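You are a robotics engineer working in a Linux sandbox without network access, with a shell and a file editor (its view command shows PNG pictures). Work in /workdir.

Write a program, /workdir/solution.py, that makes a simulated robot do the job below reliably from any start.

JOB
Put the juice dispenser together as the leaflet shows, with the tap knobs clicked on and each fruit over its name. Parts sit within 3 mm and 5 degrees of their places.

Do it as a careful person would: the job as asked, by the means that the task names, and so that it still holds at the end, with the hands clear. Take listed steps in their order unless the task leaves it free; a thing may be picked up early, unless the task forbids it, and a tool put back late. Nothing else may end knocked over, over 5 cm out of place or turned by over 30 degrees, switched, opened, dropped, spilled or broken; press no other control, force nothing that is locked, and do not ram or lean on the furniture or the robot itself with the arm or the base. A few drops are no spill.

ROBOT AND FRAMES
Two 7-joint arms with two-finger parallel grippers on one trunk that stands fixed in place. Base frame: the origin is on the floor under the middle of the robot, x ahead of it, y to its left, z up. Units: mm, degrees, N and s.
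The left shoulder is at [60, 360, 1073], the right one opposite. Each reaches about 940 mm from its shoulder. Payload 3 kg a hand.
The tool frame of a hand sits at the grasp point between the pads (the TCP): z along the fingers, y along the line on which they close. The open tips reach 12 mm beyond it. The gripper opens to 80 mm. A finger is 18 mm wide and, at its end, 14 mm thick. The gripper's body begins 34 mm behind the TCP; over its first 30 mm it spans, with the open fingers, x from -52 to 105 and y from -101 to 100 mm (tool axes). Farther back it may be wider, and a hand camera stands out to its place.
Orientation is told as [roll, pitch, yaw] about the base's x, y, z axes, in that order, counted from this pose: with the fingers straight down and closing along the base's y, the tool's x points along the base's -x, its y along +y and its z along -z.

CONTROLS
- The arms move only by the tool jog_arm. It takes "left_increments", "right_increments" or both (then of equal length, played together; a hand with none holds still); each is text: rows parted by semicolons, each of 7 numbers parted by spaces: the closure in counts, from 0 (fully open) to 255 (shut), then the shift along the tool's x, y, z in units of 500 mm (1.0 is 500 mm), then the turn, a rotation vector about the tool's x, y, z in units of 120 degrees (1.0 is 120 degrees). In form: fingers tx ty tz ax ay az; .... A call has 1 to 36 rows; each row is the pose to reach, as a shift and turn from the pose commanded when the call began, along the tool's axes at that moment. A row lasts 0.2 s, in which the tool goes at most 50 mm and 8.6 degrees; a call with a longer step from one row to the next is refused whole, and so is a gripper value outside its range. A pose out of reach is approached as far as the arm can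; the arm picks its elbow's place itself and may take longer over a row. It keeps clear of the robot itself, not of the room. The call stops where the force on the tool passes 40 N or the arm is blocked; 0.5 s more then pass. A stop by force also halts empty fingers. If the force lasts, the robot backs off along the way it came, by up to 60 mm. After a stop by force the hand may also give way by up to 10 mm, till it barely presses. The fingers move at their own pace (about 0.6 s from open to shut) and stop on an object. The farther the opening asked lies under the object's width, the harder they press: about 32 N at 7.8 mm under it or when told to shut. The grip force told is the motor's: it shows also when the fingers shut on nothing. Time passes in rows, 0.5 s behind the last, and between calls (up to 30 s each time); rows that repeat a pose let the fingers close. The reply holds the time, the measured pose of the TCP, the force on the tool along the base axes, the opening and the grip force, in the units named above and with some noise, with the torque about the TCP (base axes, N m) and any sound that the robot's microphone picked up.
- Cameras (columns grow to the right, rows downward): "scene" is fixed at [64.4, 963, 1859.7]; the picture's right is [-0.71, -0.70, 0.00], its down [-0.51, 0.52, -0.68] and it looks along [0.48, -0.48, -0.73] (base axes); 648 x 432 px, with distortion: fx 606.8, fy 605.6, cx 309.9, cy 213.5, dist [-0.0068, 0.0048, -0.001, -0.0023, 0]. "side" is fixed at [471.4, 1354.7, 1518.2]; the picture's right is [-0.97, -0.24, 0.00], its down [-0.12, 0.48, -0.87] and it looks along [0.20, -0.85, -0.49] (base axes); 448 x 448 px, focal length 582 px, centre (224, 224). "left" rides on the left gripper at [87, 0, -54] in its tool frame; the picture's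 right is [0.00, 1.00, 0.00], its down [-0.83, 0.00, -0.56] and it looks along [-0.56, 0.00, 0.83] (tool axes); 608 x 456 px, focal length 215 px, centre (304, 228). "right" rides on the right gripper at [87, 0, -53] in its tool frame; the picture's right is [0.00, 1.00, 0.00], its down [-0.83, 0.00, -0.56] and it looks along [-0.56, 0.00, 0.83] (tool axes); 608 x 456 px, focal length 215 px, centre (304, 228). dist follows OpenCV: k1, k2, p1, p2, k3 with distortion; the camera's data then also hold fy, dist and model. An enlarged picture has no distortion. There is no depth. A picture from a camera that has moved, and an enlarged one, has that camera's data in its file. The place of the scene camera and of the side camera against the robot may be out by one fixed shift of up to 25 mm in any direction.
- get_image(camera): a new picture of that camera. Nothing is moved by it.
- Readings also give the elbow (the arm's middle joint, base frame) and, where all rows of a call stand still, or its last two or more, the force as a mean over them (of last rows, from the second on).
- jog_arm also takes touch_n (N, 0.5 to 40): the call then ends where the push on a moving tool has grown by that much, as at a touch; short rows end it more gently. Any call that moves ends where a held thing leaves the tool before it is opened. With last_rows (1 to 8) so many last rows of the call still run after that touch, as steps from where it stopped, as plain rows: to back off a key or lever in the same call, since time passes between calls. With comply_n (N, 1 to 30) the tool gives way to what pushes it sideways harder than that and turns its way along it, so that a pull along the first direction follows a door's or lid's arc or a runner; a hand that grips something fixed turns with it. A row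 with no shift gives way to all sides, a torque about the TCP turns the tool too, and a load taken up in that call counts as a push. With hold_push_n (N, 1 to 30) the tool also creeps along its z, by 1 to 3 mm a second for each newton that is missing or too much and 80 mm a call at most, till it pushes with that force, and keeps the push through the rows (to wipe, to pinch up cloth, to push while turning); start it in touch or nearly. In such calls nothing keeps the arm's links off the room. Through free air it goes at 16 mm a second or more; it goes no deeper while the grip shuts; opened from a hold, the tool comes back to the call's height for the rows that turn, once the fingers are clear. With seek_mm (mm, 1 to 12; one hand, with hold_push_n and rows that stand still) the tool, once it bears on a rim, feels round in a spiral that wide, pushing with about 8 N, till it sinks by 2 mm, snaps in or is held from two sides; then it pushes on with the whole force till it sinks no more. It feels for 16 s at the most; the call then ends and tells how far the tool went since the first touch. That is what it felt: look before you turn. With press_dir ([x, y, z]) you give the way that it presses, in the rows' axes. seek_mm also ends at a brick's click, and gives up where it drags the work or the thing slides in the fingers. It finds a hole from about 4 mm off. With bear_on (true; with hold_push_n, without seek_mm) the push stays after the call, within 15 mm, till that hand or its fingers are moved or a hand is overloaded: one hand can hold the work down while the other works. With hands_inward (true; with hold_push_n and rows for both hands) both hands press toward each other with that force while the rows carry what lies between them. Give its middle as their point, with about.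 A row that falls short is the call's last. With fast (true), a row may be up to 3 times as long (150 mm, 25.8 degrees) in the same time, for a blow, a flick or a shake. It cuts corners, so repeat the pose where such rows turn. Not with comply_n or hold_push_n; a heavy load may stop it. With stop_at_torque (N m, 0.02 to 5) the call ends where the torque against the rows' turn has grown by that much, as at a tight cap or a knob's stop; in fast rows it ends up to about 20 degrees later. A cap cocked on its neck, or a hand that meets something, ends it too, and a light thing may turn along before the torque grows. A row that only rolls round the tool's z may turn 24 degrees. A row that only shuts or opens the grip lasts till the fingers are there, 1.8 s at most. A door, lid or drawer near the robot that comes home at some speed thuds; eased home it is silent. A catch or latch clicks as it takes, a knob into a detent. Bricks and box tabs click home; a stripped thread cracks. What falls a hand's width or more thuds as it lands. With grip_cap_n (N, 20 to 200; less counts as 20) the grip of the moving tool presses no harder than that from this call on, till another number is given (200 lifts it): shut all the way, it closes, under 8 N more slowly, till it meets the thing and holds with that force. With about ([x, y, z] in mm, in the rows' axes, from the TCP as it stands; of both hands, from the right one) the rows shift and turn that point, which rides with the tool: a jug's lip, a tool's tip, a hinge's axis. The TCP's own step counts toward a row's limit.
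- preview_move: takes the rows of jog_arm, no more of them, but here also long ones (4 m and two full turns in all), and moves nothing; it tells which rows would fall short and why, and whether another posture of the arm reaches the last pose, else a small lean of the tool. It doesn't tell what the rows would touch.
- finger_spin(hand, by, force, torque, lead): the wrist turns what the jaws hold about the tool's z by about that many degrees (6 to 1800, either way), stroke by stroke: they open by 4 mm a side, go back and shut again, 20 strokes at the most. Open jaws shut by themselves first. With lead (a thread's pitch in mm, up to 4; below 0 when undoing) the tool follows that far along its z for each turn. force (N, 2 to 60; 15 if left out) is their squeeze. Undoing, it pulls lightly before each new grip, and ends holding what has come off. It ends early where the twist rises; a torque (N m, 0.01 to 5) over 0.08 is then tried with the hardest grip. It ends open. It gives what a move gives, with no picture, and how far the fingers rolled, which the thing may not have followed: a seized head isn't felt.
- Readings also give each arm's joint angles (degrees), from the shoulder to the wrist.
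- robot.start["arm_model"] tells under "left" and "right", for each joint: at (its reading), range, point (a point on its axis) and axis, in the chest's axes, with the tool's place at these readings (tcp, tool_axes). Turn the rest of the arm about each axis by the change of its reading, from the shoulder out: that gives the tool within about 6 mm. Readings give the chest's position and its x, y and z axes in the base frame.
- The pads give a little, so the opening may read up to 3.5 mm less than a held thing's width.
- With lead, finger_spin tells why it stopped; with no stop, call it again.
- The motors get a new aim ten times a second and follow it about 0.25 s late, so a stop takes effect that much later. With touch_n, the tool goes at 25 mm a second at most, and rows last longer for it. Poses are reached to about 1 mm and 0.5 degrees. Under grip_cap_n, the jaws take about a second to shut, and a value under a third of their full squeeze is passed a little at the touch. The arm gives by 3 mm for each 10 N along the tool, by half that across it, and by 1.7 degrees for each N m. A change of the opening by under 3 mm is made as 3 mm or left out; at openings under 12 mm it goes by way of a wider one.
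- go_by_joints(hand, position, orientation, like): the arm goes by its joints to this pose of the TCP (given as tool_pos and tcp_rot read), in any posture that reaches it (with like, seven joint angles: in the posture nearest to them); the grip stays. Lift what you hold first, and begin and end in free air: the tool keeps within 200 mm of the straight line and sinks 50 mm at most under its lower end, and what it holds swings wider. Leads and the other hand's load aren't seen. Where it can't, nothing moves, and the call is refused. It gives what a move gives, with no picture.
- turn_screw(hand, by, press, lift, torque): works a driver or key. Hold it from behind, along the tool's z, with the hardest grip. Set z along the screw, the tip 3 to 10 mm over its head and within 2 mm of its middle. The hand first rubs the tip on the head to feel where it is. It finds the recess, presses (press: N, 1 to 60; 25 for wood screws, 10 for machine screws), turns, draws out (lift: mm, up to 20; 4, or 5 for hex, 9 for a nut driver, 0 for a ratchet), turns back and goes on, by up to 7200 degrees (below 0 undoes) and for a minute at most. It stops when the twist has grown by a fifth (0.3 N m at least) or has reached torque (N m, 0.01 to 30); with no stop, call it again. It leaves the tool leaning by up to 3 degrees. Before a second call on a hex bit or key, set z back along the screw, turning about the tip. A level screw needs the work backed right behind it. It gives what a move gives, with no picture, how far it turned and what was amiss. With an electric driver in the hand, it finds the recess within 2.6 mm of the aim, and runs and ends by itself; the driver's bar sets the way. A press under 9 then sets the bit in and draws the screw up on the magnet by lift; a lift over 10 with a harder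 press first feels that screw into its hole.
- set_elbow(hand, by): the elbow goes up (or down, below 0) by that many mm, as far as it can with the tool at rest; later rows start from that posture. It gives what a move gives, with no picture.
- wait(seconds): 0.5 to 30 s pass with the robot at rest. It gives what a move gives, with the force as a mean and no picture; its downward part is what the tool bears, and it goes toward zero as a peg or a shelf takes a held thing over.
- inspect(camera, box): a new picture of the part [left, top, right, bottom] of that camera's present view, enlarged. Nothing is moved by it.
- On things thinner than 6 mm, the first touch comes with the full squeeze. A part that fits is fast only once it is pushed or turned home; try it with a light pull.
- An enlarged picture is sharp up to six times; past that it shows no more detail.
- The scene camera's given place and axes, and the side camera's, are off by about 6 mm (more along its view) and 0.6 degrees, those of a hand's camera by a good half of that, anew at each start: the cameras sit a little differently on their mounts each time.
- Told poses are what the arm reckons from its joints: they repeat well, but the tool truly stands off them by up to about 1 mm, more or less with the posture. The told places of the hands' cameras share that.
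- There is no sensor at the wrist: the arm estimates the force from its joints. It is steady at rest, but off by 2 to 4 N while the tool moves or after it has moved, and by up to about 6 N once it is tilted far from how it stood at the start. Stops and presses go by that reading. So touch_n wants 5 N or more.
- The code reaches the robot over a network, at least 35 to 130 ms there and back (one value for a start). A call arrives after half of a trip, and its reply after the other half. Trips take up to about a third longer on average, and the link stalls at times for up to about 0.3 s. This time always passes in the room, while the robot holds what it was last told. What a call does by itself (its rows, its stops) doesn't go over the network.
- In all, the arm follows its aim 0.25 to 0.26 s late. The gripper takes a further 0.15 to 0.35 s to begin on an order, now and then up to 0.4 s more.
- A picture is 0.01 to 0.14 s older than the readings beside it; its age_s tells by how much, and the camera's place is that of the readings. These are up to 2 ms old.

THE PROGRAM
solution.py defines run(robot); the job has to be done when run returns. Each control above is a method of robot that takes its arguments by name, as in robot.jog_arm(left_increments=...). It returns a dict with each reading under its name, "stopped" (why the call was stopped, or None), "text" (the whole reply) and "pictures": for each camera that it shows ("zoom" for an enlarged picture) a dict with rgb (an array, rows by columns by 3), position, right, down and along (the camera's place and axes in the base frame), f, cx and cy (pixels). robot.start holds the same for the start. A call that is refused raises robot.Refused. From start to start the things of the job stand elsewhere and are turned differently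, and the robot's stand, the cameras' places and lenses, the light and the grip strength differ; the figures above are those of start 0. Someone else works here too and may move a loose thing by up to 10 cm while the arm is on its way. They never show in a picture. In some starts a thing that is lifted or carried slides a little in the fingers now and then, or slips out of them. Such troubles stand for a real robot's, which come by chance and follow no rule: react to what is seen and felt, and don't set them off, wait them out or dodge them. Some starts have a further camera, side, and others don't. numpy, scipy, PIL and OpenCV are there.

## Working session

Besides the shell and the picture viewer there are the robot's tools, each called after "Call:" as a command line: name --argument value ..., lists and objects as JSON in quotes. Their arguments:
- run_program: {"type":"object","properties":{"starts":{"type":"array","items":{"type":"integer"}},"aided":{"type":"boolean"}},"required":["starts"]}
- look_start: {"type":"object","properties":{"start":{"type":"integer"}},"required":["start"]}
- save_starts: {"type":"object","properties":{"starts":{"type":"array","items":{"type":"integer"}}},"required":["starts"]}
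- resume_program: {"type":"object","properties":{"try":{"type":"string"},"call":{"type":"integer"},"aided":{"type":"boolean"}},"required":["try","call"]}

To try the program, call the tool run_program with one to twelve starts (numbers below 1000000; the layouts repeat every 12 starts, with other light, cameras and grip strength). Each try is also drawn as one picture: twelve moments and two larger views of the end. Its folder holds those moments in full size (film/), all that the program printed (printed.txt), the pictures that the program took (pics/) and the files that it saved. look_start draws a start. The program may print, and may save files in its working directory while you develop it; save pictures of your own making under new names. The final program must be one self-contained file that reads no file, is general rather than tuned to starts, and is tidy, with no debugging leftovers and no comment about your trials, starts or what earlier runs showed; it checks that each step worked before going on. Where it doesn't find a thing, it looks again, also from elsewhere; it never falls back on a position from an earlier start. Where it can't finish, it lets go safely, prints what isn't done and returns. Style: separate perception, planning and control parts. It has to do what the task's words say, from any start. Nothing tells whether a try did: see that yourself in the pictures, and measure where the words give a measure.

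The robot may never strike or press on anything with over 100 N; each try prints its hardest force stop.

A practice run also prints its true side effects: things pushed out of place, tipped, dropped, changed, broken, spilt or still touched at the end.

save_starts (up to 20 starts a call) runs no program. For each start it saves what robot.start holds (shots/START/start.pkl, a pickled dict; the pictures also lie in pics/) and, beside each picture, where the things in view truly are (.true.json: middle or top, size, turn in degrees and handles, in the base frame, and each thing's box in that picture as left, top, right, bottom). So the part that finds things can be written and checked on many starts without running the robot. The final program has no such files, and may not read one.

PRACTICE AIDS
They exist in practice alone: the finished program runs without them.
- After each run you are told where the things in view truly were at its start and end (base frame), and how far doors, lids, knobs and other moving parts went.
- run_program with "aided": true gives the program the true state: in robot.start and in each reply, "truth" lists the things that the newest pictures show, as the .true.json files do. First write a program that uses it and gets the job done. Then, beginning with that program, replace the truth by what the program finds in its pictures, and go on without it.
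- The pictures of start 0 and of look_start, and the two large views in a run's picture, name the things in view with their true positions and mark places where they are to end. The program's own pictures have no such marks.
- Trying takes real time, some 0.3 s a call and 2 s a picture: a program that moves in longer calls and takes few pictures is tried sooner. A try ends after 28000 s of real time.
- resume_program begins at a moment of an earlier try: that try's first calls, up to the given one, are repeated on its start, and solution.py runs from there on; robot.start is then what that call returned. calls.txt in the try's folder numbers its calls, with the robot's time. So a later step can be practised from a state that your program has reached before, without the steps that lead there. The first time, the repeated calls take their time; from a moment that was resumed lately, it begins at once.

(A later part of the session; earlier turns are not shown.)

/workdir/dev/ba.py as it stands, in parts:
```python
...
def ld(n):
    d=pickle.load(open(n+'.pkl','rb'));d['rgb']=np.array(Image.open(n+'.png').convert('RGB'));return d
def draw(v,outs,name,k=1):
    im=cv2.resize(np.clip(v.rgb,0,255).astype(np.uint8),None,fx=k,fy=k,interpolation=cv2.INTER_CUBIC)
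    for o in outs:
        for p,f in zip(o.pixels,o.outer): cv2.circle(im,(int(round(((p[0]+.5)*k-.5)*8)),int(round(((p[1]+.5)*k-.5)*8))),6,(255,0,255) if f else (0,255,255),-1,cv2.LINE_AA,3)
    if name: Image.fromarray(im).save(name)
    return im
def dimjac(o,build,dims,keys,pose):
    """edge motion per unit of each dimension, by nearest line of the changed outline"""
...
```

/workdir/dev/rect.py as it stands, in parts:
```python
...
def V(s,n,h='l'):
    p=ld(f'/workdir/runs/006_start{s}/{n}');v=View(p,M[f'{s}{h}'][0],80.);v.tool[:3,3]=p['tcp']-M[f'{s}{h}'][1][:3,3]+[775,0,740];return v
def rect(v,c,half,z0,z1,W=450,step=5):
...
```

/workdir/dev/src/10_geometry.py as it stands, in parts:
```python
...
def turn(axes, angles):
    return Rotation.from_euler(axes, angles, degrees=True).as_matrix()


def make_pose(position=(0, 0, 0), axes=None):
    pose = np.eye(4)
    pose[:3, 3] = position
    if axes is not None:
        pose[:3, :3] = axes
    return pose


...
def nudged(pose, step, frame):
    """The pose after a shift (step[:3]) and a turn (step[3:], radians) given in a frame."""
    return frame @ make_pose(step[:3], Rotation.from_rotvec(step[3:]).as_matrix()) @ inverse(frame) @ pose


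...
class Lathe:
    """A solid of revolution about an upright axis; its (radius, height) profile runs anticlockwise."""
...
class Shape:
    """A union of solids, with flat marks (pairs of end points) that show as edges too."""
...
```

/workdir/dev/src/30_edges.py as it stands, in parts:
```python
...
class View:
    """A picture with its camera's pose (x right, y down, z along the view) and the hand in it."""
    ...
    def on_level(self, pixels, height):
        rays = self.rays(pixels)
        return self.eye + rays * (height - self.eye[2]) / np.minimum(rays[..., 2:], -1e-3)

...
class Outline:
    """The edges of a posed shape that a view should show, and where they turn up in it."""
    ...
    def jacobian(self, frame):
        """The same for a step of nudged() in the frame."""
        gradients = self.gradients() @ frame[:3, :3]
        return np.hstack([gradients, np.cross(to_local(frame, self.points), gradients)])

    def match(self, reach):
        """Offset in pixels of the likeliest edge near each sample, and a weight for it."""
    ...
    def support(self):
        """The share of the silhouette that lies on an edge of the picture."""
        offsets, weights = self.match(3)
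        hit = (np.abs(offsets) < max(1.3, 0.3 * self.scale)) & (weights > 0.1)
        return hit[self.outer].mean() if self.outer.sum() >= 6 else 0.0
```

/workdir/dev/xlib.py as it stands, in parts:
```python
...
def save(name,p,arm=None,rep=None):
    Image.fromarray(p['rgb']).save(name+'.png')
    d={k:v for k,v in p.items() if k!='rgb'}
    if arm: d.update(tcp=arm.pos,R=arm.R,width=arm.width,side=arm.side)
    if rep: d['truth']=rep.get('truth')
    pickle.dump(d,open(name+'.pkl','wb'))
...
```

```bash
cd /workdir; cat runs/007_start2/log.txt | cut -c1-260
```

```text
----- pan
l over t 6.9 [617.2 203.7 812. ] err [-0.2 -0.1  0. ] [0.  0.1 0. ] F [0.8 0.7 1. ] w 66.0 g 0.1  
l down t 8.9 [617.1 204.  762. ] err [-0.3  0.2  0. ] [0.  0.1 0. ] F [0.4 0.6 1.1] w 66.0 g 0.1  
l grip t 10.8 [617.1 204.  762.1] err [-0.3  0.2  0.1] [0.  0.1 0. ] F [0.5 0.5 1.2] w 55.4 g 33.1  
l up t 14.3 [ 616.9  204.4 1049.8] err [-0.5  0.6 -0.2] [-0.   0.2  0. ] F [ 0.7  0.3 -0.9] w 55.4 g 33.2  
l above t 29.8 [649.4  72.2 811.3] err [-0.1  0.2 -0.3] [ 0.1  0.1 -0.2] F [-0.6 -0.5  1. ] w 55.4 g 33.1  
l insert t 35.0 [648.6  72.1 773.7] err [-0.9  0.1 10.1] [ 0.1  0.1 -0.2] F [0.7 0.  1.5] w 55.4 g 32.7 stopped in row 22 (left hand): the force on the tool changed by as much as was asked; the commanded pose now lies on the row's line, as far along as the too
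l rest t 36.1 [648.6  72.1 773.5] err [ 0.   0.  -0.2] [0. 0. 0.] F [0.9 0.1 1. ] w 55.4 g 33.4  
l open t 38.2 [648.6  72.1 773.5] err [ 0.   0.  -0.2] [0. 0. 0.] F [0.8 0.1 1.3] w 66.3 g 0.0  
l clear t 39.6 [648.9  72.5 814. ] err [0.3 0.4 0.3] [0. 0. 0.] F [0.1 0.9 0.2] w 66.3 g 0.0  
    drip pan [659.0, 73.0, 757.0] [56.0, 80.0, 22.0] -90.0 0 [746.0, 768.0]
----- grid
l over t 46.1 [595.7 297.4 824.9] err [-0.3  0.4 -0.1] [-0.   0.2  0.3] F [ 0.1  0.8 -0.1] w 58.1 g 0.0  
l down t 48.1 [595.9 297.1 774.3] err [-0.1  0.1 -0.7] [-0.   0.2  0.3] F [-0.8  0.5  1.4] w 58.1 g 0.0  
l grip t 50.1 [596.  297.1 774.4] err [ 0.   0.1 -0.6] [-0.   0.2  0.3] F [-0.6  0.4  1.3] w 47.3 g 33.6  
l up t 53.8 [ 594.8  297.8 1050.2] err [-1.2  0.8  0.2] [ 0.  -0.   0.3] F [-0.1  0.2 -0.4] w 47.3 g 32.7  
l above t 69.8 [649.7  72.6 827.4] err [0.2 0.6 0.4] [-0.  -0.   0.2] F [-0.9  0.2  0.9] w 47.3 g 32.8  
l insert t 75.5 [649.8  72.5 784.4] err [0.3 0.5 5.4] [0.  0.  0.3] F [0.7 0.9 1.7] w 47.3 g 32.5 stopped in row 24 (left hand): the force on the tool changed by as much as was asked; the commanded pose now lies on the row's line, as far along as the tool got 
l rest t 76.7 [649.9  72.5 784.4] err [0.1 0.  0. ] [ 0.  -0.  -0.1] F [0.7 1.1 1.7] w 47.3 g 33.0  
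l open t 78.9 [649.8  72.5 784.4] err [0. 0. 0.] [ 0.  -0.  -0.1] F [0.8 1.  1.7] w 58.1 g 0.1  
l clear t 80.5 [649.8  72.6 824.5] err [0.  0.1 0.1] [ 0.  -0.  -0.1] F [ 1.2  0.  -0.5] w 58.1 g 0.0  
    drip pan [659.0, 73.0, 757.0] [56.0, 80.0, 22.0] -90.0 0 [746.0, 768.0]
    drip grid [660.0, 72.0, 764.0] [48.0, 72.0, 28.0] -90.0 0 [750.0, 778.0]
----- seal
l over t 93.4 [592.8 388.6 806.4] err [ 0.8 -0.4 -0.6] [ 0.2 -0.1  0.1] F [0.8 1.6 0.5] w 66.0 g 0.1  
l down t 95.4 [592.3 389.4 756.7] err [ 0.3  0.4 -0.3] [ 0.2 -0.2  0.1] F [1.6 0.6 1.7] w 66.0 g 0.0  
l grip t 97.6 [592.3 389.4 756.8] err [ 0.3  0.4 -0.2] [ 0.2 -0.2  0.1] F [1.5 0.4 2.1] w 54.4 g 0.8  
l grip t 99.5 [593.1 388.4 756.9] err [ 1.1 -0.6 -0.1] [ 0.2 -0.2  0.1] F [1.4 0.7 1.8] w 50.0 g 1.1  
l grip t 101.5 [593.2 388.6 756.3] err [ 1.2 -0.4 -0.7] [-0.2  0.2  0.1] F [0.8 0.3 0.5] w 45.6 g 2.6  
l grip t 103.8 [593.  388.6 756.9] err [ 1.  -0.4 -0.1] [-0.2  0.2  0.1] F [1.1 0.1 2.3] w 28.6 g 33.0  
l up t 107.2 [ 592.5  388.7 1050.1] err [ 0.5 -0.3  0.1] [-0.2 -0.1 -0. ] F [1.4 1.2 1. ] w 28.2 g 33.1  
l above t 121.3 [774.6  71.6 938.7] err [-0.4 -0.4  0.7] [-0.3 -0.  -0.2] F [0.8 0.  1.2] w 52.7 g 33.5  
l insert t 123.7 [775.5  71.5 929.6] err [ 0.5 -0.5 39.6] [-0.2 -0.  -0.1] F [1.6 1.  1.4] w 54.1 g 33.5 stopped in row 8 (left hand): the force on the tool changed by as much as was asked; the commanded pose now lies on the row's line, as far along as the too
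l rest t 124.9 [775.5  71.5 929.6] err [0. 0. 0.] [0. 0. 0.] F [0.7 1.3 1.5] w 54.1 g 33.2  
l open t 127.1 [774.7  71.9 929.8] err [-0.8  0.4  0.2] [0. 0. 0.] F [1.5 1.1 1.5] w 66.3 g 0.0  
l clear t 128.5 [774.9  71.8 969.4] err [-0.6  0.3 -0.2] [-0.1  0.  -0.1] F [1.2 1.4 0.7] w 66.3 g 0.1  
    drip pan [659.0, 73.0, 757.0] [56.0, 80.0, 22.0] -90.0 0 [746.0, 768.0]
    drip grid [660.0, 72.0, 764.0] [48.0, 72.0, 28.0] -90.0 0 [750.0, 778.0]
    bowl seal [774.0, 72.0, 917.0] [55.0, 55.0, 12.0] -91.0 4 [909.0, 925.0]
----- bearing
l over t 135.5 [657.8 463.9 806.4] err [-0.2  0.9  0.4] [-0.  0.  0.] F [0.9 2.  1.1] w 30.3 g 0.0  
l down t 137.5 [657.6 463.6 756. ] err [-0.4  0.6  0. ] [-0.  0.  0.] F [0.6 1.2 1.4] w 30.3 g 0.1  
l grip t 139.4 [657.6 463.6 756.1] err [-0.4  0.6  0.1] [-0.  0.  0.] F [0.7 1.1 1.6] w 12.9 g 33.2  
l up t 143.1 [ 657.1  463.  1050.3] err [-0.9  0.   0.3] [-0.   0.1  0. ] F [0.  0.9 0.4] w 12.9 g 33.1  
l above t 157.3 [774.5  72.2 981.1] err [-0.5  0.2  0.1] [-0.  -0.1 -0.3] F [1.2 1.2 0.5] w 12.9 g 32.6  
l insert t 162.2 [775.   71.8 946.9] err [ 0.  -0.2 13.9] [ 0.   0.  -0.3] F [0.6 0.7 1.3] w 12.9 g 33.2 stopped in row 20 (left hand): the force on the tool changed by as much as was asked; the commanded pose now lies on the row's line, as far along as the to
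l rest t 163.3 [775.   71.9 946.9] err [0.  0.1 0. ] [-0.1 -0.2 -0. ] F [ 3.2 -1.1  0.9] w 12.9 g 32.9  
l open t 165.6 [774.2  72.5 946.9] err [-0.8  0.7  0. ] [-0.1 -0.2 -0. ] F [0.1 1.1 1.8] w 29.9 g 0.0  
l clear t 167.0 [773.5  72.1 987.4] err [-1.5  0.3  0.5] [-0.1 -0.1  0.1] F [0.8 1.  1.7] w 29.9 g 0.1  
    drip pan [659.0, 73.0, 757.0] [56.0, 80.0, 22.0] -90.0 0 [746.0, 768.0]
    drip grid [660.0, 72.0, 764.0] [48.0, 72.0, 28.0] -90.0 0 [750.0, 778.0]
    bowl seal [774.0, 72.0, 917.0] [55.0, 55.0, 12.0] -91.0 4 [909.0, 925.0]
    paddle bearing [775.0, 72.0, 939.0] [13.0, 13.0, 16.0] -99.0 0 [931.0, 947.0]
----- bowl
l over t 173.7 [848.4 297.9 910.6] err [-1.6  0.9  0.6] [ 0.2 -0.1  0.2] F [-0.4  0.6  1.1] w 23.8 g 0.1  
l down t 175.7 [848.1 297.9 860.1] err [-1.9  0.9  0.1] [ 0.2 -0.1  0.2] F [ 0.8 -0.1  2.1] w 23.8 g 0.1  
l grip t 177.7 [848.1 298.  860.3] err [-1.9  1.   0.3] [ 0.1 -0.1  0.2] F [0.2 0.6 3.2] w 3.1 g 33.1  
l up t 180.9 [ 848.5  297.8 1050.5] err [-1.5  0.8  0.5] [-0.1 -0.   0.2] F [-0.2  1.4 -2.3] w 3.1 g 33.5  
l above t 196.3 [ 773.9  128.9 1036. ] err [-1.1 -0.1  1. ] [-0.1 -0.   0.4] F [-0.3  1.4  1.5] w 3.1 g 32.7  
l insert t 201.9 [774.2 129.7 990.2] err [-0.8  0.7  3.2] [-0.2  0.1  0.4] F [1.  1.9 5.6] w 3.1 g 33.3  
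l rest t 203.1 [774.1 129.6 990.2] err [-0.9  0.6  3.2] [-0.1 -0.   0.5] F [1.  1.7 5.8] w 3.1 g 32.7  
l open t 205.6 [774.  129.5 990.3] err [-1.   0.5  3.3] [-0.1 -0.   0.5] F [0.4 0.7 1.7] w 23.8 g 0.1  
l clear t 206.9 [ 773.7  129.6 1026.9] err [-1.3  0.6 -0.1] [-0.1 -0.   0.5] F [ 0.3  0.7 -0.1] w 23.8 g 0.0  
    drip pan [659.0, 73.0, 757.0] [56.0, 80.0, 22.0] -90.0 0 [746.0, 768.0]
    drip grid [660.0, 72.0, 764.0] [48.0, 72.0, 28.0] -90.0 0 [750.0, 778.0]
    bowl seal [774.0, 72.0, 915.0] [55.0, 55.0, 12.0] -90.0 11 [903.0, 926.0]
    paddle bearing [775.0, 72.0, 939.0] [13.0, 13.0, 16.0] -99.0 0 [931.0, 947.0]
    dispenser bowl [752.0, 72.0, 932.0] [119.0, 167.0, 125.0] -90.0 0 [870.0, 995.0]
----- paddle
l over t 214.7 [699.9 395.4 889.9] err [-2.1 -0.6  0.9] [ 0.2 -0.   0.3] F [-0.2  1.3  1.5] w 29.9 g 0.1  
l down t 216.7 [699.8 395.9 839.8] err [-2.2 -0.1  0.8] [ 0.2 -0.   0.3] F [-0.5  0.3  0.7] w 29.9 g 0.0  
l grip t 218.7 [699.8 395.9 839.9] err [-2.2 -0.1  0.9] [ 0.2 -0.   0.3] F [-0.6  0.2  0.9] w 12.9 g 32.6  
l up t 222.5 [ 699.5  396.5 1050.3] err [-2.5  0.5  0.3] [0.2 0.1 0.3] F [ 1.   1.1 -0.2] w 12.9 g 33.6  
l above t 236.5 [ 774.7   72.  1034.3] err [-0.3  0.   0.3] [ 0.  -0.1  0.3] F [0.5 0.5 0.8] w 12.9 g 32.5  
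l insert t 239.7 [ 775.1   72.2 1017.1] err [ 0.1  0.2 31.1] [-0.1 -0.5  0.3] F [1.1 0.9 0.8] w 12.9 g 32.6 stopped in row 12 (left hand): the force on the tool changed by as much as was asked; the commanded pose now lies on the row's line, as far along as the
l rest t 240.9 [ 775.3   72.1 1017.1] err [ 0.2 -0.1  0. ] [0.4 0.4 0. ] F [1.  1.2 1.2] w 12.9 g 33.0  
l open t 243.1 [ 774.6   72.3 1017.6] err [-0.5  0.1  0.5] [0.4 0.4 0. ] F [0.3 1.  0.3] w 29.9 g 0.0  
l clear t 244.5 [ 775.3   72.9 1057.5] err [0.2 0.7 0.4] [0.4 0.4 0. ] F [-0.2  0.6  0.2] w 29.9 g 0.0  
    drip pan [659.0, 73.0, 757.0] [56.0, 80.0, 22.0] -90.0 0 [746.0, 768.0]
    drip grid [660.0, 72.0, 764.0] [48.0, 72.0, 28.0] -90.0 0 [750.0, 778.0]
    bowl seal [775.0, 72.0, 910.0] [55.0, 55.0, 12.0] -90.0 1 [904.0, 917.0]
    paddle bearing [775.0, 72.0, 939.0] [13.0, 13.0, 16.0] -99.0 0 [931.0, 947.0]
    dispenser bowl [752.0, 72.0, 932.0] [119.0, 167.0, 125.0] -90.0 0 [870.0, 995.0]
    stirring paddle [777.0, 73.0, 967.0] [72.0, 72.0, 100.0] -90.0 1 [916.0, 1017.0]
----- piston
l over t 252.1 [710.9 305.4 841.8] err [-2.1  0.4  1.8] [0.1 0.5 0.2] F [1.3 0.3 1.6] w 33.7 g 0.0  
l down t 254.1 [710.5 305.7 792.2] err [-2.5  0.7  2.2] [0.1 0.5 0.2] F [ 0.9 -0.3  2.2] w 33.7 g 0.1  
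l grip t 256.2 [710.5 305.3 792.3] err [-2.5  0.3  2.3] [0.1 0.5 0.2] F [ 0.5 -1.1  1.2] w 20.7 g 32.7  
l up t 259.4 [ 712.2  305.3 1052.4] err [-0.8  0.3  2.4] [0.1 0.6 0.2] F [ 1.5  0.6 -0.1] w 20.7 g 32.8  
l above t 273.1 [678.5  71.7 974.4] err [-1.5 -0.3  1.4] [ 0.2  0.5 -0. ] F [0.7 1.2 1.1] w 20.7 g 33.0  
l insert t 275.9 [678.6  71.6 961.5] err [-1.4 -0.4 36.5] [ 0.2  0.5 -0. ] F [0.7 1.4 1.5] w 20.7 g 32.7 stopped in row 10 (left hand): the force on the tool changed by as much as was asked; the commanded pose now lies on the row's line, as far along as the to
l rest t 277.1 [678.7  71.6 961.5] err [0.1 0.  0. ] [0. 0. 0.] F [0.4 1.4 1.6] w 20.7 g 33.2  
l open t 279.4 [678.7  71.6 961.5] err [0.1 0.  0. ] [0. 0. 0.] F [0.9 1.3 1.6] w 33.7 g 0.1  
l clear t 280.7 [ 678.2   71.9 1000.9] err [-0.4  0.3 -0.6] [0.1 0.1 0. ] F [ 0.7  0.6 -0.4] w 33.7 g 0.1  
    drip pan [659.0, 73.0, 757.0] [56.0, 80.0, 22.0] -90.0 0 [746.0, 768.0]
    drip grid [660.0, 72.0, 764.0] [48.0, 72.0, 28.0] -90.0 0 [750.0, 778.0]
    bowl seal [775.0, 72.0, 910.0] [55.0, 55.0, 12.0] -90.0 1 [904.0, 917.0]
    paddle bearing [775.0, 72.0, 939.0] [13.0, 13.0, 16.0] -99.0 0 [931.0, 947.0]
    dispenser bowl [752.0, 72.0, 932.0] [119.0, 167.0, 125.0] -90.0 0 [870.0, 995.0]
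    stirring paddle [777.0, 73.0, 967.0] [72.0, 72.0, 100.0] -90.0 1 [916.0, 1017.0]
    tap piston [681.0, 72.0, 939.0] [22.0, 22.0, 55.0] -90.0 1 [911.0, 967.0]
----- knob
l over t 286.8 [698.  211.6 809.7] err [-0.3 -0.2 -0.3] [-0.2  0.  -0.1] F [-0.6  1.2  1.9] w 39.8 g 0.0  
l down t 288.8 [698.2 211.6 759.6] err [-0.1 -0.2 -0.4] [-0.2  0.  -0.1] F [1.5 1.5 1.5] w 39.8 g 0.1  
l grip t 290.7 [698.2 211.7 759.7] err [-0.1 -0.1 -0.3] [-0.2  0.  -0.1] F [1.4 1.7 1.6] w 26.2 g 32.9  
l up t 294.3 [ 697.9  212.4 1049.7] err [-0.4  0.6 -0.3] [0.  0.1 0.1] F [ 1.   0.9 -0.4] w 26.2 g 32.7  
l above t 307.4 [680.4  72.4 987.4] err [0.4 0.4 0.4] [0.1 0.1 0.1] F [0.8 0.1 1. ] w 26.2 g 33.3  
l insert t 309.4 [680.6  71.9 981.8] err [ 0.6 -0.1 42.8] [0.2 0.1 0.2] F [1.2 1.4 1.5] w 26.2 g 32.9 stopped in row 6 (left hand): the force on the tool changed by as much as was asked; the commanded pose now lies on the row's line, as far along as the tool g
l rest t 310.6 [680.   72.4 981.7] err [-0.6  0.5 -0.1] [0. 0. 0.] F [0.9 1.5 1. ] w 26.2 g 32.6  
l press 8 t 313.2 [681.1  71.9 980.7] err [ 0.5  0.  -1.1] [-0.1 -0.3 -0. ] F [0.7 1.9 6.3] w 26.2 g 33.3  
l press 14 t 315.8 [680.6  71.6 978.9] err [-0.5 -0.3 -1.8] [-0.1 -0.3 -0. ] F [-1.3  1.2 13.9] w 26.2 g 32.7  
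l press 20 t 318.5 [679.6  71.5 955.3] err [ -1.   -0.1 -23.6] [-0.   0.3 -0. ] F [ 0.   0.8 10.9] w 26.2 g 33.5  
l press 26 t 321.1 [679.8  70.6 943.8] err [  0.2  -0.9 -11.5] [-0.3 -0.6 -0.1] F [-4.1  2.8 25.2] w 22.8 g 32.8  
l open t 324.1 [679.8  70.9 944.2] err [0.  0.3 0.4] [-0.   0.3 -0. ] F [0.6 1.7 2.1] w 39.8 g 0.1  
l clear t 325.5 [680.7  72.2 970.6] err [  0.9   1.6 -13.2] [0.3 0.6 0. ] F [ 0.9  1.6 -0.1] w 39.8 g 0.0  
    drip pan [659.0, 73.0, 757.0] [56.0, 80.0, 22.0] -90.0 0 [746.0, 768.0]
    drip grid [660.0, 72.0, 764.0] [48.0, 72.0, 28.0] -90.0 0 [750.0, 778.0]
    bowl seal [775.0, 72.0, 910.0] [55.0, 55.0, 12.0] -90.0 1 [904.0, 917.0]
    paddle bearing [775.0, 72.0, 939.0] [13.0, 13.0, 16.0] -99.0 0 [931.0, 947.0]
    dispenser bowl [747.0, 71.0, 932.0] [119.0, 167.0, 125.0] -91.0 0 [870.0, 995.0]
    stirring paddle [777.0, 73.0, 967.0] [72.0, 72.0, 100.0] -90.0 1 [916.0, 1017.0]
    tap piston [675.0, 72.0, 923.0] [22.0, 22.0, 55.0] -96.0 3 [895.0, 951.0]
----- lid
l over t 334.5 [846.1 427.4 805.4] err [ -1.9   3.4 -14.6] [ 0.4  0.9 -0. ] F [1.4 0.4 2. ] w 43.9 g 0.1  
l down t 336.5 [847.3 427.6 767.8] err [-0.7  3.6 -2.2] [ 0.   0.3 -0.1] F [-3.9  1.2 18.5] w 43.5 g 0.0  
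l grip t 338.5 [847.9 427.2 767.8] err [-0.1  3.2 -2.2] [ 0.   0.1 -0.2] F [ 1.   2.9 16.5] w 29.6 g 32.8  
l up t 341.9 [ 849.2  426.6 1035.8] err [  1.2   2.6 -14.2] [ 0.   0.9 -0.1] F [ 1.8  1.2 -0.3] w 29.6 g 32.9  
l above t 356.9 [ 777.    73.7 1047. ] err [  2.    1.7 -15. ] [0.1 0.7 0. ] F [1.  1.  0.8] w 29.2 g 33.0  
l insert t 359.6 [ 776.9   73.6 1036.8] err [ 1.9  1.6 22.8] [0.2 0.3 0. ] F [0.3 0.4 1.1] w 29.2 g 32.8 stopped in row 9 (left hand): the force on the tool changed by as much as was asked; the commanded pose now lies on the row's line, as far along as the too
l rest t 360.8 [ 776.3   74.  1036.8] err [-0.6  0.4  0. ] [ 0.1  0.5 -0. ] F [1.  1.4 0.6] w 29.2 g 33.1  
l open t 363.0 [ 776.4   74.  1036.8] err [-0.5  0.4  0. ] [ 0.1  0.5 -0. ] F [1.1 1.2 0.5] w 44.2 g 0.1  
l clear t 364.5 [ 775.9   74.1 1076.6] err [-1.   0.5 -0.2] [ 0.1  0.5 -0. ] F [ 1.6  0.7 -0.8] w 44.2 g 0.0  
    drip pan [659.0, 73.0, 757.0] [56.0, 80.0, 22.0] -90.0 0 [746.0, 768.0]
    drip grid [660.0, 72.0, 764.0] [48.0, 72.0, 28.0] -90.0 0 [750.0, 778.0]
    bowl seal [775.0, 72.0, 910.0] [55.0, 55.0, 12.0] -90.0 1 [903.0, 916.0]
    paddle bearing [775.0, 72.0, 939.0] [13.0, 13.0, 16.0] -98.0 0 [931.0, 947.0]
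    dispenser bowl [747.0, 71.0, 932.0] [119.0, 167.0, 125.0] -91.0 0 [870.0, 995.0]
    stirring paddle [776.0, 73.0, 966.0] [72.0, 72.0, 100.0] -90.0 1 [915.0, 1016.0]
    bowl lid [777.0, 73.0, 1025.0] [124.0, 124.0, 33.0] -118.0 1 [1007.0, 1043.0]
    tap piston [675.0, 72.0, 923.0] [22.0, 22.0, 55.0] -96.0 3 [895.0, 951.0]
----- lime
l over t 372.5 [754.4 305.4 844. ] err [-2.6  0.4  1. ] [0.1 0.5 0.1] F [0.4 0.2 0.8] w 48.3 g 0.1  
l down t 374.5 [754.7 305.  794.2] err [-2.3  0.   1.2] [0.1 0.5 0.1] F [0.9 0.6 0.9] w 48.3 g 0.1  
l grip t 376.5 [754.6 305.  794.3] err [-2.4  0.   1.3] [0.1 0.5 0.1] F [0.9 0.7 1. ] w 34.0 g 32.7  
l up t 379.6 [ 756.8  305.3 1050.3] err [-0.2  0.3  0.3] [0.2 0.6 0.2] F [1.3 1.5 1.2] w 34.0 g 33.4  
l above t 394.0 [ 774.5   72.8 1084.1] err [-0.5  0.8  1.1] [ 0.2  0.2 -0.2] F [0.2 0.5 0.6] w 33.7 g 32.4  
l insert t 398.1 [ 775.1   72.4 1059.2] err [ 0.1  0.4 24.2] [ 0.1  0.2 -0.2] F [0.4 0.9 2.5] w 33.7 g 32.2 stopped in row 16 (left hand): the force on the tool changed by as much as was asked; the commanded pose now lies on the row's line, as far along as the
l rest t 399.2 [ 774.6   72.5 1059.2] err [-0.5  0.1  0. ] [ 0.1 -0.   0. ] F [-0.2  0.9  0.9] w 33.7 g 32.3  
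l open t 401.5 [ 774.6   72.5 1059.2] err [-0.5  0.1  0. ] [ 0.1 -0.   0. ] F [-0.2  0.9  0.5] w 47.6 g 0.1  
l clear t 402.9 [ 774.1   72.1 1098.8] err [-1.  -0.3 -0.4] [0.  0.1 0. ] F [0.5 0.3 0.4] w 47.6 g 0.0  
    drip pan [659.0, 73.0, 757.0] [56.0, 80.0, 22.0] -90.0 0 [746.0, 768.0]
    drip grid [660.0, 72.0, 764.0] [48.0, 72.0, 28.0] -90.0 0 [750.0, 778.0]
    bowl seal [775.0, 72.0, 909.0] [55.0, 55.0, 12.0] -90.0 1 [902.0, 915.0]
    paddle bearing [775.0, 72.0, 939.0] [13.0, 13.0, 16.0] -98.0 0 [931.0, 947.0]
    dispenser bowl [747.0, 71.0, 932.0] [119.0, 167.0, 125.0] -91.0 0 [870.0, 995.0]
    stirring paddle [777.0, 73.0, 965.0] [72.0, 72.0, 100.0] -90.0 1 [914.0, 1015.0]
    bowl lid [777.0, 72.0, 1024.0] [124.0, 124.0, 33.0] -118.0 1 [1007.0, 1042.0]
    tap piston [675.0, 72.0, 923.0] [22.0, 22.0, 55.0] -96.0 3 [895.0, 951.0]
```

```bash
cd /workdir/runs/007_start2; python3 - <<'E'
from PIL import Image
ns='pan_below grid_below seal_side seal_below bearing_side bearing_below bowl_side bowl_below paddle_side paddle_below piston_side piston_below knob_side knob_below lid_side lid_below lime_side lime_below knob_press20 knob_press26'.split()
M=Image.new('RGB',(480*4,360*5))
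for k,n in enumerate(ns):
    im=Image.open(n+'.png');im=im if 'press' in n else im.rotate(180)
    M.paste(im.resize((480,360),Image.LANCZOS),((k%4)*480,(k//4)*360))
M.save('/tmp/m.png')
E
```

```text
(no output)
```

View /tmp/m.png

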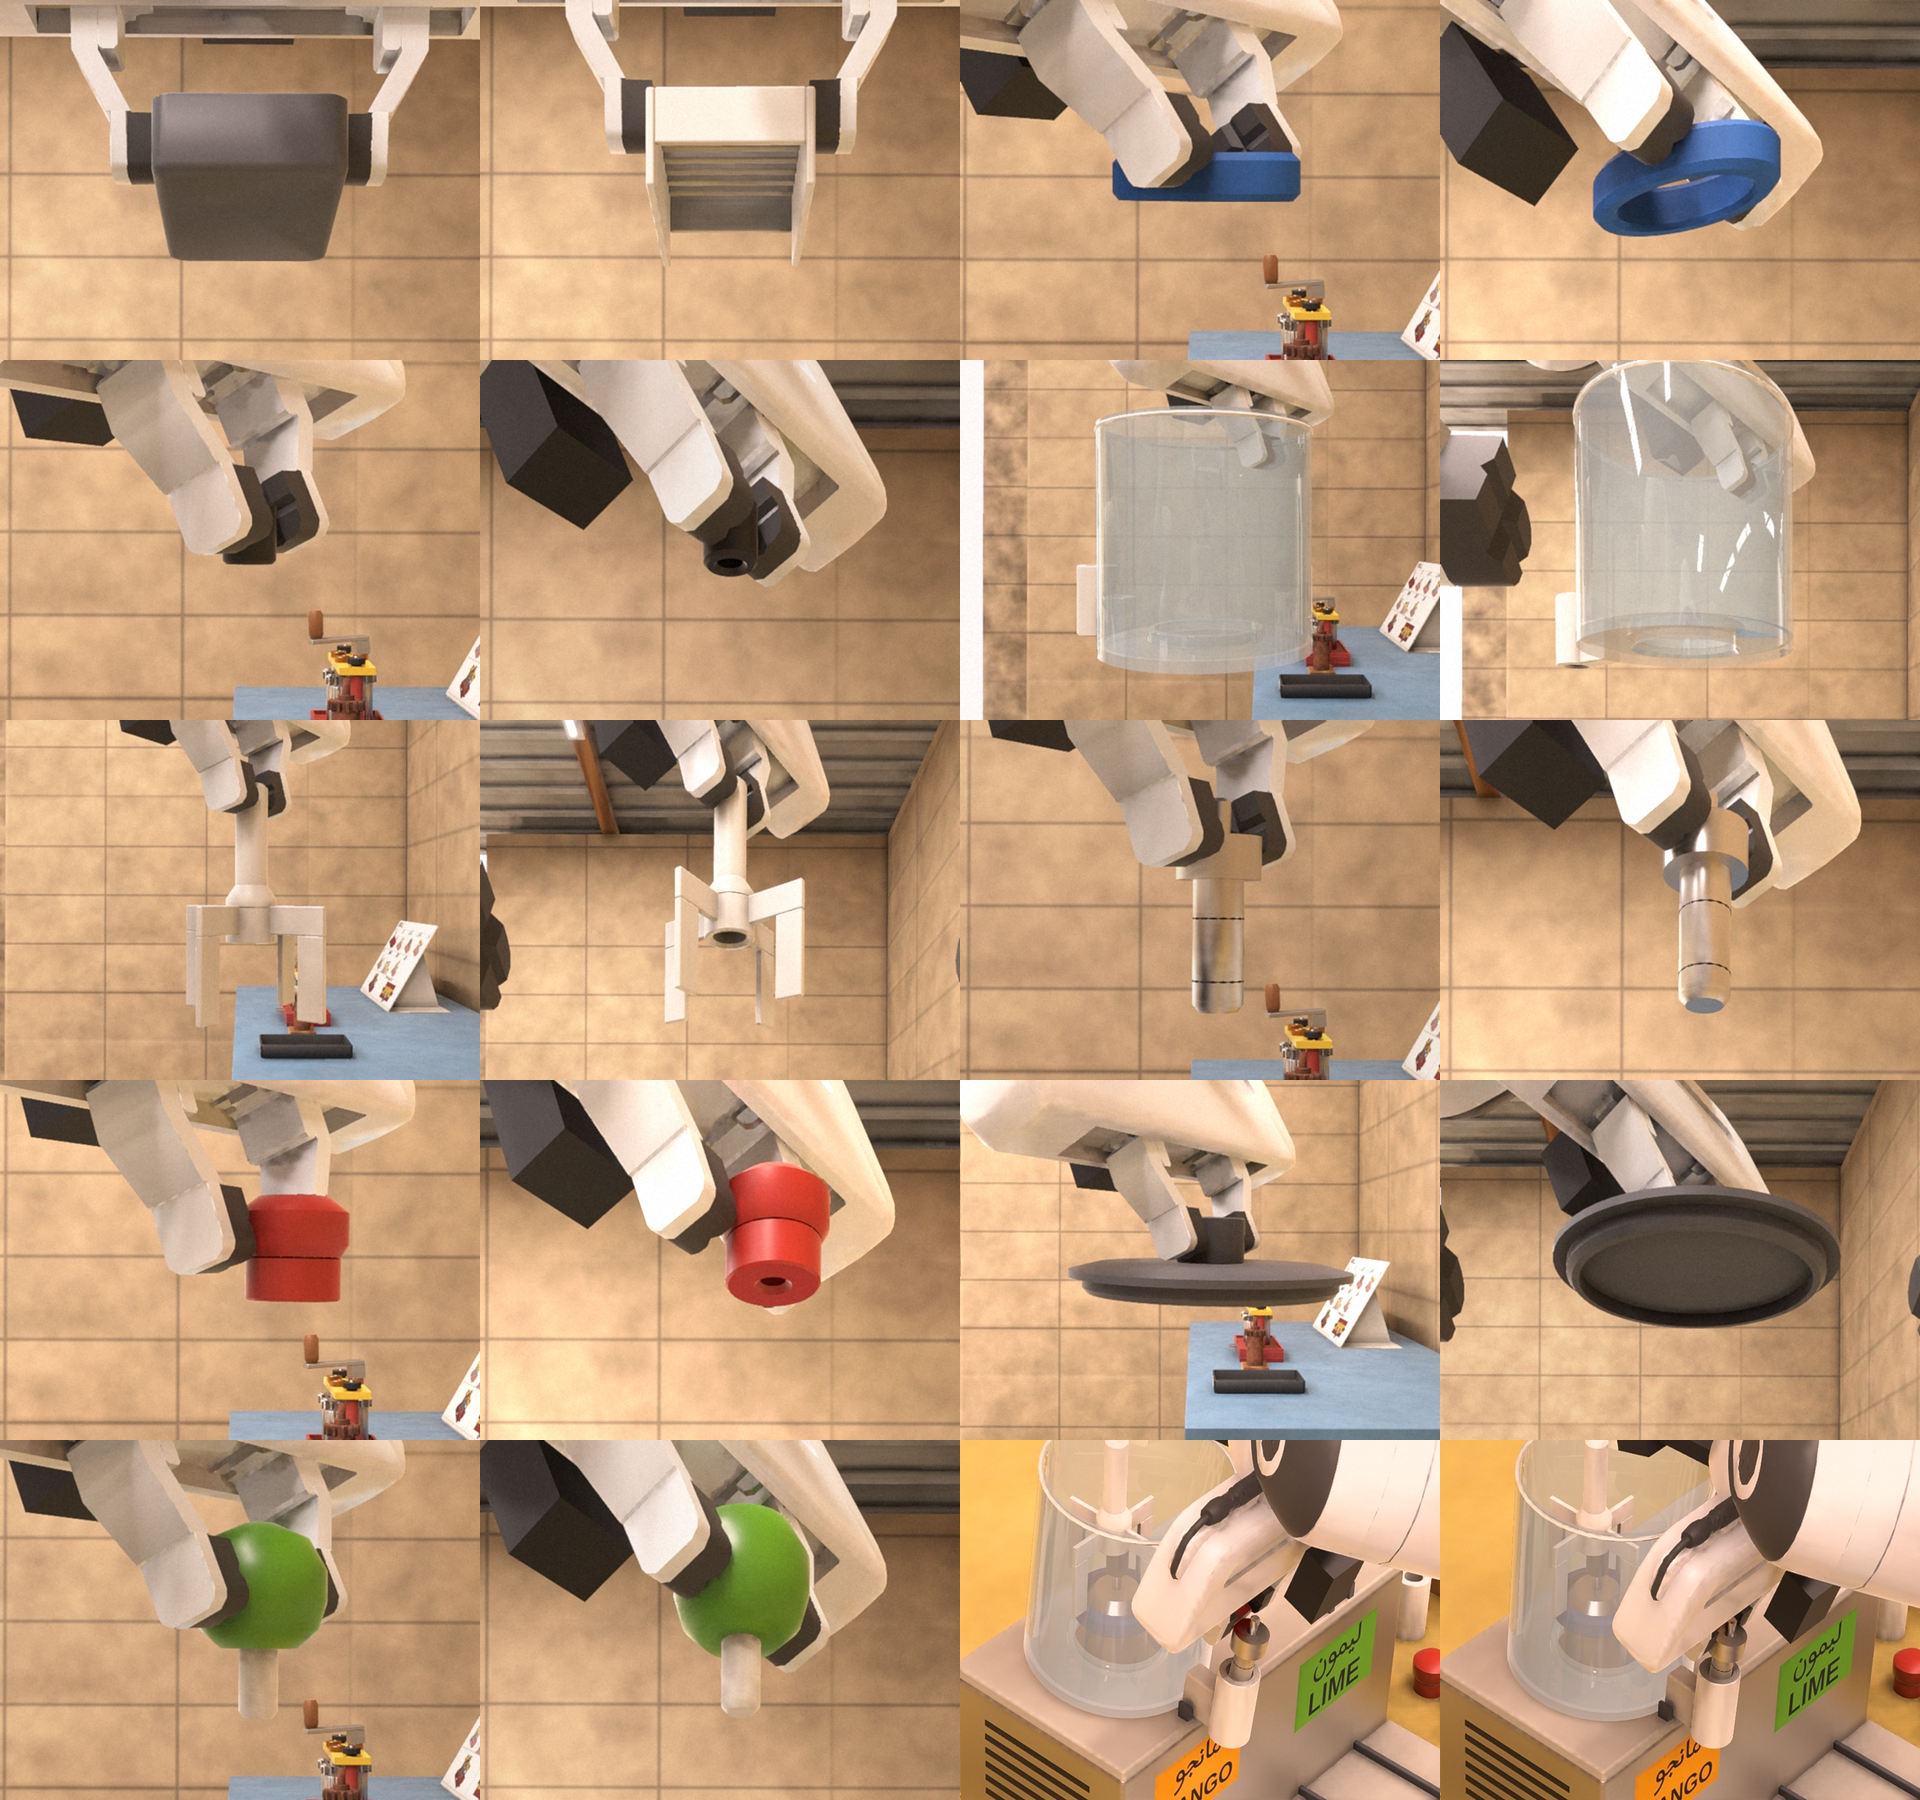

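```bash
cd /workdir; cat > /tmp/t.py <<'E'
__name__='x'
exec(open('/workdir/dev/rect.py').read())
ims=[]
for nm,gz,H,half,step in (('seal',17,12,32,5),('bearing',16,16,12,2),('bowl',120,125,75,10),('paddle',99,100,55,10),('piston',48,55,30,5),('knob',20,22,17,2),('lid',30,33,66,10),('lime',35,50,30,5)):
    p=ld(f'/workdir/runs/007_start2/{nm}_side');v=View(p,M['2r'][0],80.);v.tool[:3,3]=p['tcp']
    zb=1088-H/2;v.tool[2,3]+=740-zb
    c=np.array([560,200.]) if nm!='bowl' else np.array([560-33+1.6,320-47-2])
    ims.append(rect(v,c,half,H/2-half,H/2+half,step=step))
Image.fromarray(np.vstack([np.hstack(ims[:4]),np.hstack(ims[4:])])).save('/tmp/m.png')
E
python3 /tmp/t.py
```

```text
(no output)
```

View /tmp/m.png

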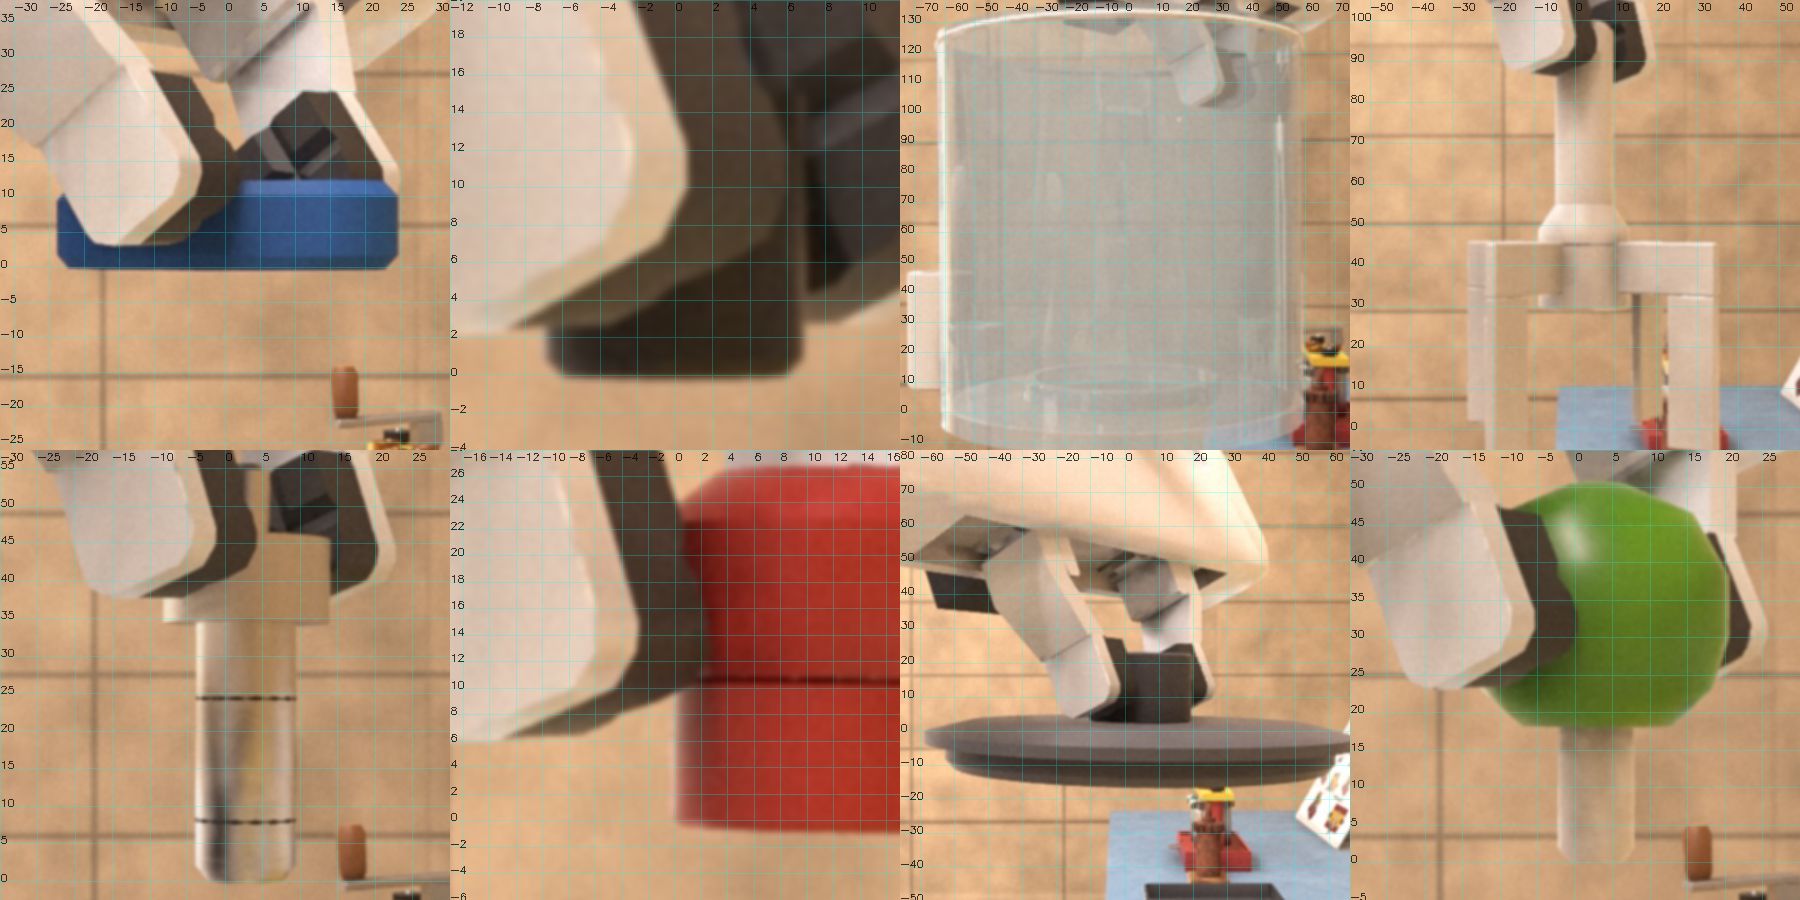

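```bash
cd /workdir; cat > dev/ba3.py <<'E'
__name__='x'
exec(open('/workdir/dev/rect.py').read())
def tray(d):
    a,b,h,t=d['a'],d['b'],d['h'],d['t']
    return Shape([Box((-a,a),(k*b,k*(b-t)),(0,h)) for k in(1,-1)]+[Box((k*a,k*(a-t)),(-b,b),(0,h)) for k in(1,-1)]+[Box((-a+1,a-1),(-b+1,b-1),(0,4))])
def grid(d):
    a,b,h,t=d['a'],d['b'],d['h'],d['t']
    return Shape([Box((-a,a),(k*b,k*(b-t)),(0,h)) for k in(1,-1)]+[Box((k*a,k*(a-t)),(-b+t,b-t),(d['e'],h)) for k in(1,-1)]+[Box((k*d['p']-d['w'],k*d['p']+d['w']),(-b+t,b-t),(d['s0'],d['s1'])) for k in range(-3,4)])
def paddle(d):
    s=[Lathe([(0,d['z0']),(d['r'],d['z0']),(d['r'],d['z1']),(d['s'],d['z2']),(d['s'],d['z3']),(d['s2'],d['h']),(0,d['h'])])]
    for k in(1,-1):
        for span,zs in(((k*10,k*d['R']),(d['a0'],d['a1'])),((k*d['l'],k*d['R']),(0,d['a0']+1))):
            s+=[Box(span,(-d['t'],d['t']),zs),Box((-d['t'],d['t']),span,zs)]
    return Shape(s)
def bowl(d):
    return Shape([Lathe([(d['ri'],0),(d['ro'],0),(d['ro'],d['h']),(d['ri'],d['h'])],opaque=False),Lathe([(d['b'],0),(d['t'],0),(d['t'],d['th']),(d['c'],d['th']),(d['b'],d['cz'])],(-d['x'],0)),Box((-84,-58),(-d['w'],d['w']),(0,d['bh']))])
L=lambda f:(lambda d:Shape([Lathe(eval(f,{},d))]))
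P={'pan':(tray,dict(a=40,b=28,h=22,t=3),'drip pan'),
'grid':(grid,dict(a=36,b=24,h=28,t=2.4,e=12,p=8.6,w=2.2,s0=24,s1=28),'drip grid'),
'seal':(L('[(i+1,0),(o-1.5,0),(o,c0),(o,c1),(o2,h),(i2,h),(i,c2),(i,1.5)]'),dict(i=20.3,o=27.3,o2=25.8,i2=21.5,h=12,c0=2,c1=10,c2=10.5),'bowl seal'),
'bearing':(L('[(4.5,0),(o-.8,0),(o,.8),(o,c1),(o2,h),(i2,h),(i,c2),(i,1.5)]'),dict(i=3.3,o=6.7,o2=5.5,i2=4.4,h=16,c1=14.5,c2=14.8),'paddle bearing'),
'paddle':(paddle,dict(z0=30,r=11,z1=46.5,s=7,z2=54,z3=97.5,s2=5.3,h=100,R=36,a0=33,a1=45.5,l=24,t=1.5),'stirring paddle'),
'lid':(L('[(0,7),(R,7),(R,z1),(k,z2),(k,h),(c,h),(i,c2),(i,15),(0,15)]'),dict(R=62,z1=10,k=13,z2=15,h=33,c=6.8,i=5.2,c2=31.5),'bowl lid'),
'piston':(L('[(0,z0),(r,z0),(r,z1),(p,z1),(p,z2),(p2,h),(0,h)]'),dict(z0=36,r=11,z1=46,p=2.9,z2=55,p2=1.8,h=57),(713,305)),
'lime':(L('[(0,36),(10,36),(r1,42),(r2,z2),(r3,z3),(5,68),(0,69)]'),dict(r1=16,r2=17,z2=53,r3=13,z3=64),(757,305)),
'block':(lambda d:Shape([Box((-d['a'],d['a']),(-d['b'],d['b']),(0,d['h']))]),dict(a=42,b=16,h=36),(735,305)),
'bowl':(bowl,dict(ri=56,ro=59,h=125,b=6.8,t=12.5,th=44,c=8.3,cz=42.5,x=95,w=6,bh=36),(850,240)),
'knob':(L('[(0,0),(r0,0),(r0,11),(r,z1),(r,z2),(r2,z3),(0,z3+.5)]'),dict(r0=11.5,r=13.3,z1=13,z2=21,r2=9,z3=24.5),None)}
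ims=[]
for nm,(build,D,src) in P.items():
    sets=[]
    for s in(2,4,10):
        vs=[V(s,f'p_{n}{j}') for j in range(3) for n in([nm] if nm!='bowl' else['bowl','tap'])]
        yaw=0
        if isinstance(src,str):
            import json
            t=[t for f in glob.glob(f'/workdir/shots/{s}/pics/*true.json') for t in json.load(open(f))['things'] if t['name']==src and t['centre'][1]>0][0];xy=t['centre'][:2];yaw=t['yaw']+90
        elif src is None:
            v=vs[0];yy,xx=np.nonzero(v.rgb[...,0]>2.2*v.rgb[...,1]);xy=v.on_level([xx.mean(),yy.mean()],757)[:2]
        else: xy=src
        sets.append(dict(views=vs,pose=make_pose([*xy,740],turn('z',yaw)),xy=np.array(xy)))
    keys=list(D);nk=len(keys);N=nk+6*len(sets)
    for it,reach in enumerate([10,8,6,6,5,4,4,3,3]):
        H=np.zeros((N,N));b=np.zeros(N)
        for i,S in enumerate(sets):
            for v in S['views']:
                o=Outline(v,build(D),S['pose']);v.o=o;e,w=o.match(reach);w=w/(1+(e/(reach/3))**2)
                if not len(e): continue
                J=np.zeros((len(e),N))
                if it>=2: J[:,:nk]=dimjac(o,build,D,keys,S['pose'])
                J[:,nk+6*i:nk+6*i+6]=o.jacobian(S['pose']);H+=J.T@(J*w[:,None]);b+=J.T@(w*e)
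        x=np.linalg.solve(H+np.diag(np.r_[np.full(nk,60.),np.tile([.01,.01,1e9,1e12,1e12,1e3 if nm in('pan','grid','paddle','bowl','block') else 1e12],3)]),b)
        for j,k in enumerate(keys): D[k]+=x[j]
        for i,S in enumerate(sets): S['pose']=nudged(S['pose'],x[nk+6*i:nk+6*i+6],S['pose'])
    print(nm,' '.join(f'{k}={v:.2f}' for k,v in D.items()));print('   ',*[S['pose'][:2,3]-(0 if src is None else S['xy']) for S in sets],np.array([v.o.support() for S in sets for v in S['views']]))
    v=sets[1]['views'][1];ims.append(cv2.resize(draw(v,[v.o],None),(456,342),interpolation=cv2.INTER_AREA))
v=V(4,'l7a');ims.append(cv2.resize(draw(v,[],None),(456,342)))
Image.fromarray(np.vstack([np.hstack(ims[k:k+4]) for k in(0,4,8)])).save('/tmp/m.png')
E
export OMP_NUM_THREADS=1 OPENBLAS_NUM_THREADS=1; python3 dev/ba3.py
```

```text
pan a=39.81 b=27.86 h=20.93 t=2.35
    [-0.11  0.67] [0.02 0.41] [ 0.08 -0.15] [0.92 0.46 0.52 0.75 0.62 0.57 0.93 0.68 0.43]
grid a=35.93 b=23.98 h=27.03 t=2.30 e=11.51 p=8.68 w=1.98 s0=22.13 s1=27.05
    [-0.1  -0.04] [ 0.33 -0.22] [-0.59  0.36] [0.92 0.94 0.96 0.91 0.94 0.94 0.93 0.92 0.95]
seal i=20.27 o=27.98 o2=25.99 i2=21.81 h=11.46 c0=1.34 c1=9.26 c2=9.73
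    [-0.16  0.89] [0.29 0.55] [-0.26  0.17] [1.   0.61 0.94 0.98 0.97 0.98 0.98 0.97 0.92]
bearing i=3.23 o=6.97 o2=6.04 i2=4.33 h=15.59 c1=14.43 c2=14.02
    [-0.03  0.45] [-0.31 -0.12] [-0.59  0.61] [0.93 0.56 0.99 0.9  0.83 0.98 0.94 1.   0.81]
paddle z0=30.92 r=11.05 z1=49.39 s=7.06 z2=54.53 z3=97.48 s2=5.09 h=99.56 R=35.84 a0=34.07 a1=45.94 l=24.27 t=1.45
    [0.67 0.21] [-0.09 -0.49] [-0.58  0.37] [0.97 0.92 0.88 0.96 0.85 0.91 0.95 0.86 0.93]
lid R=62.02 z1=9.42 k=14.87 z2=12.82 h=32.16 c=7.34 i=5.35 c2=30.55
    [-0.02  0.7 ] [ 0.1  -0.16] [-0.45 -0.17] [0.89 0.83 0.88 0.86 0.81 0.86 0.9  0.83 0.91]
piston z0=35.20 r=11.02 z1=46.21 p=2.98 z2=55.16 p2=1.99 h=56.34
    [ 0.57 -0.26] [ 0.3  -0.07] [-0.12  0.16] [0.92 0.92 0.94 0.89 0.89 0.85 0.96 0.91 0.94]
lime r1=16.47 r2=17.64 z2=54.07 r3=13.20 z3=63.26
    [0.25 0.13] [-0.06  0.04] [-0.25  0.29] [0.83 0.75 0.88 0.86 0.8  0.92 0.77 0.56 0.87]
block a=41.96 b=15.90 h=35.28
    [0.48 0.05] [ 0.08 -0.04] [-0.27  0.3 ] [0.67 0.73 0.75 0.59 0.6  0.76 0.65 0.83 0.55]
bowl ri=57.84 ro=59.81 h=124.62 b=6.91 t=13.02 th=43.83 c=8.38 cz=42.91 x=95.06 w=6.28 bh=35.03
    [ 0.36 -0.13] [ 0.24 -0.1 ] [-0.14  0.24] [0.74 0.89 0.79 0.53 0.69 0.66 0.64 0.8  0.72 0.73 0.7  0.62 0.67 0.8  0.74 0.69 0.73 0.62]
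knob r0=12.03 r=13.95 z1=13.06 z2=21.19 r2=9.33 z3=24.89
    [708.75 203.4 ] [697.39 211.48] [711.48 199.91] [0.99 0.47 0.94 0.97 0.78 0.96 0.97 0.89 0.9 ]
```

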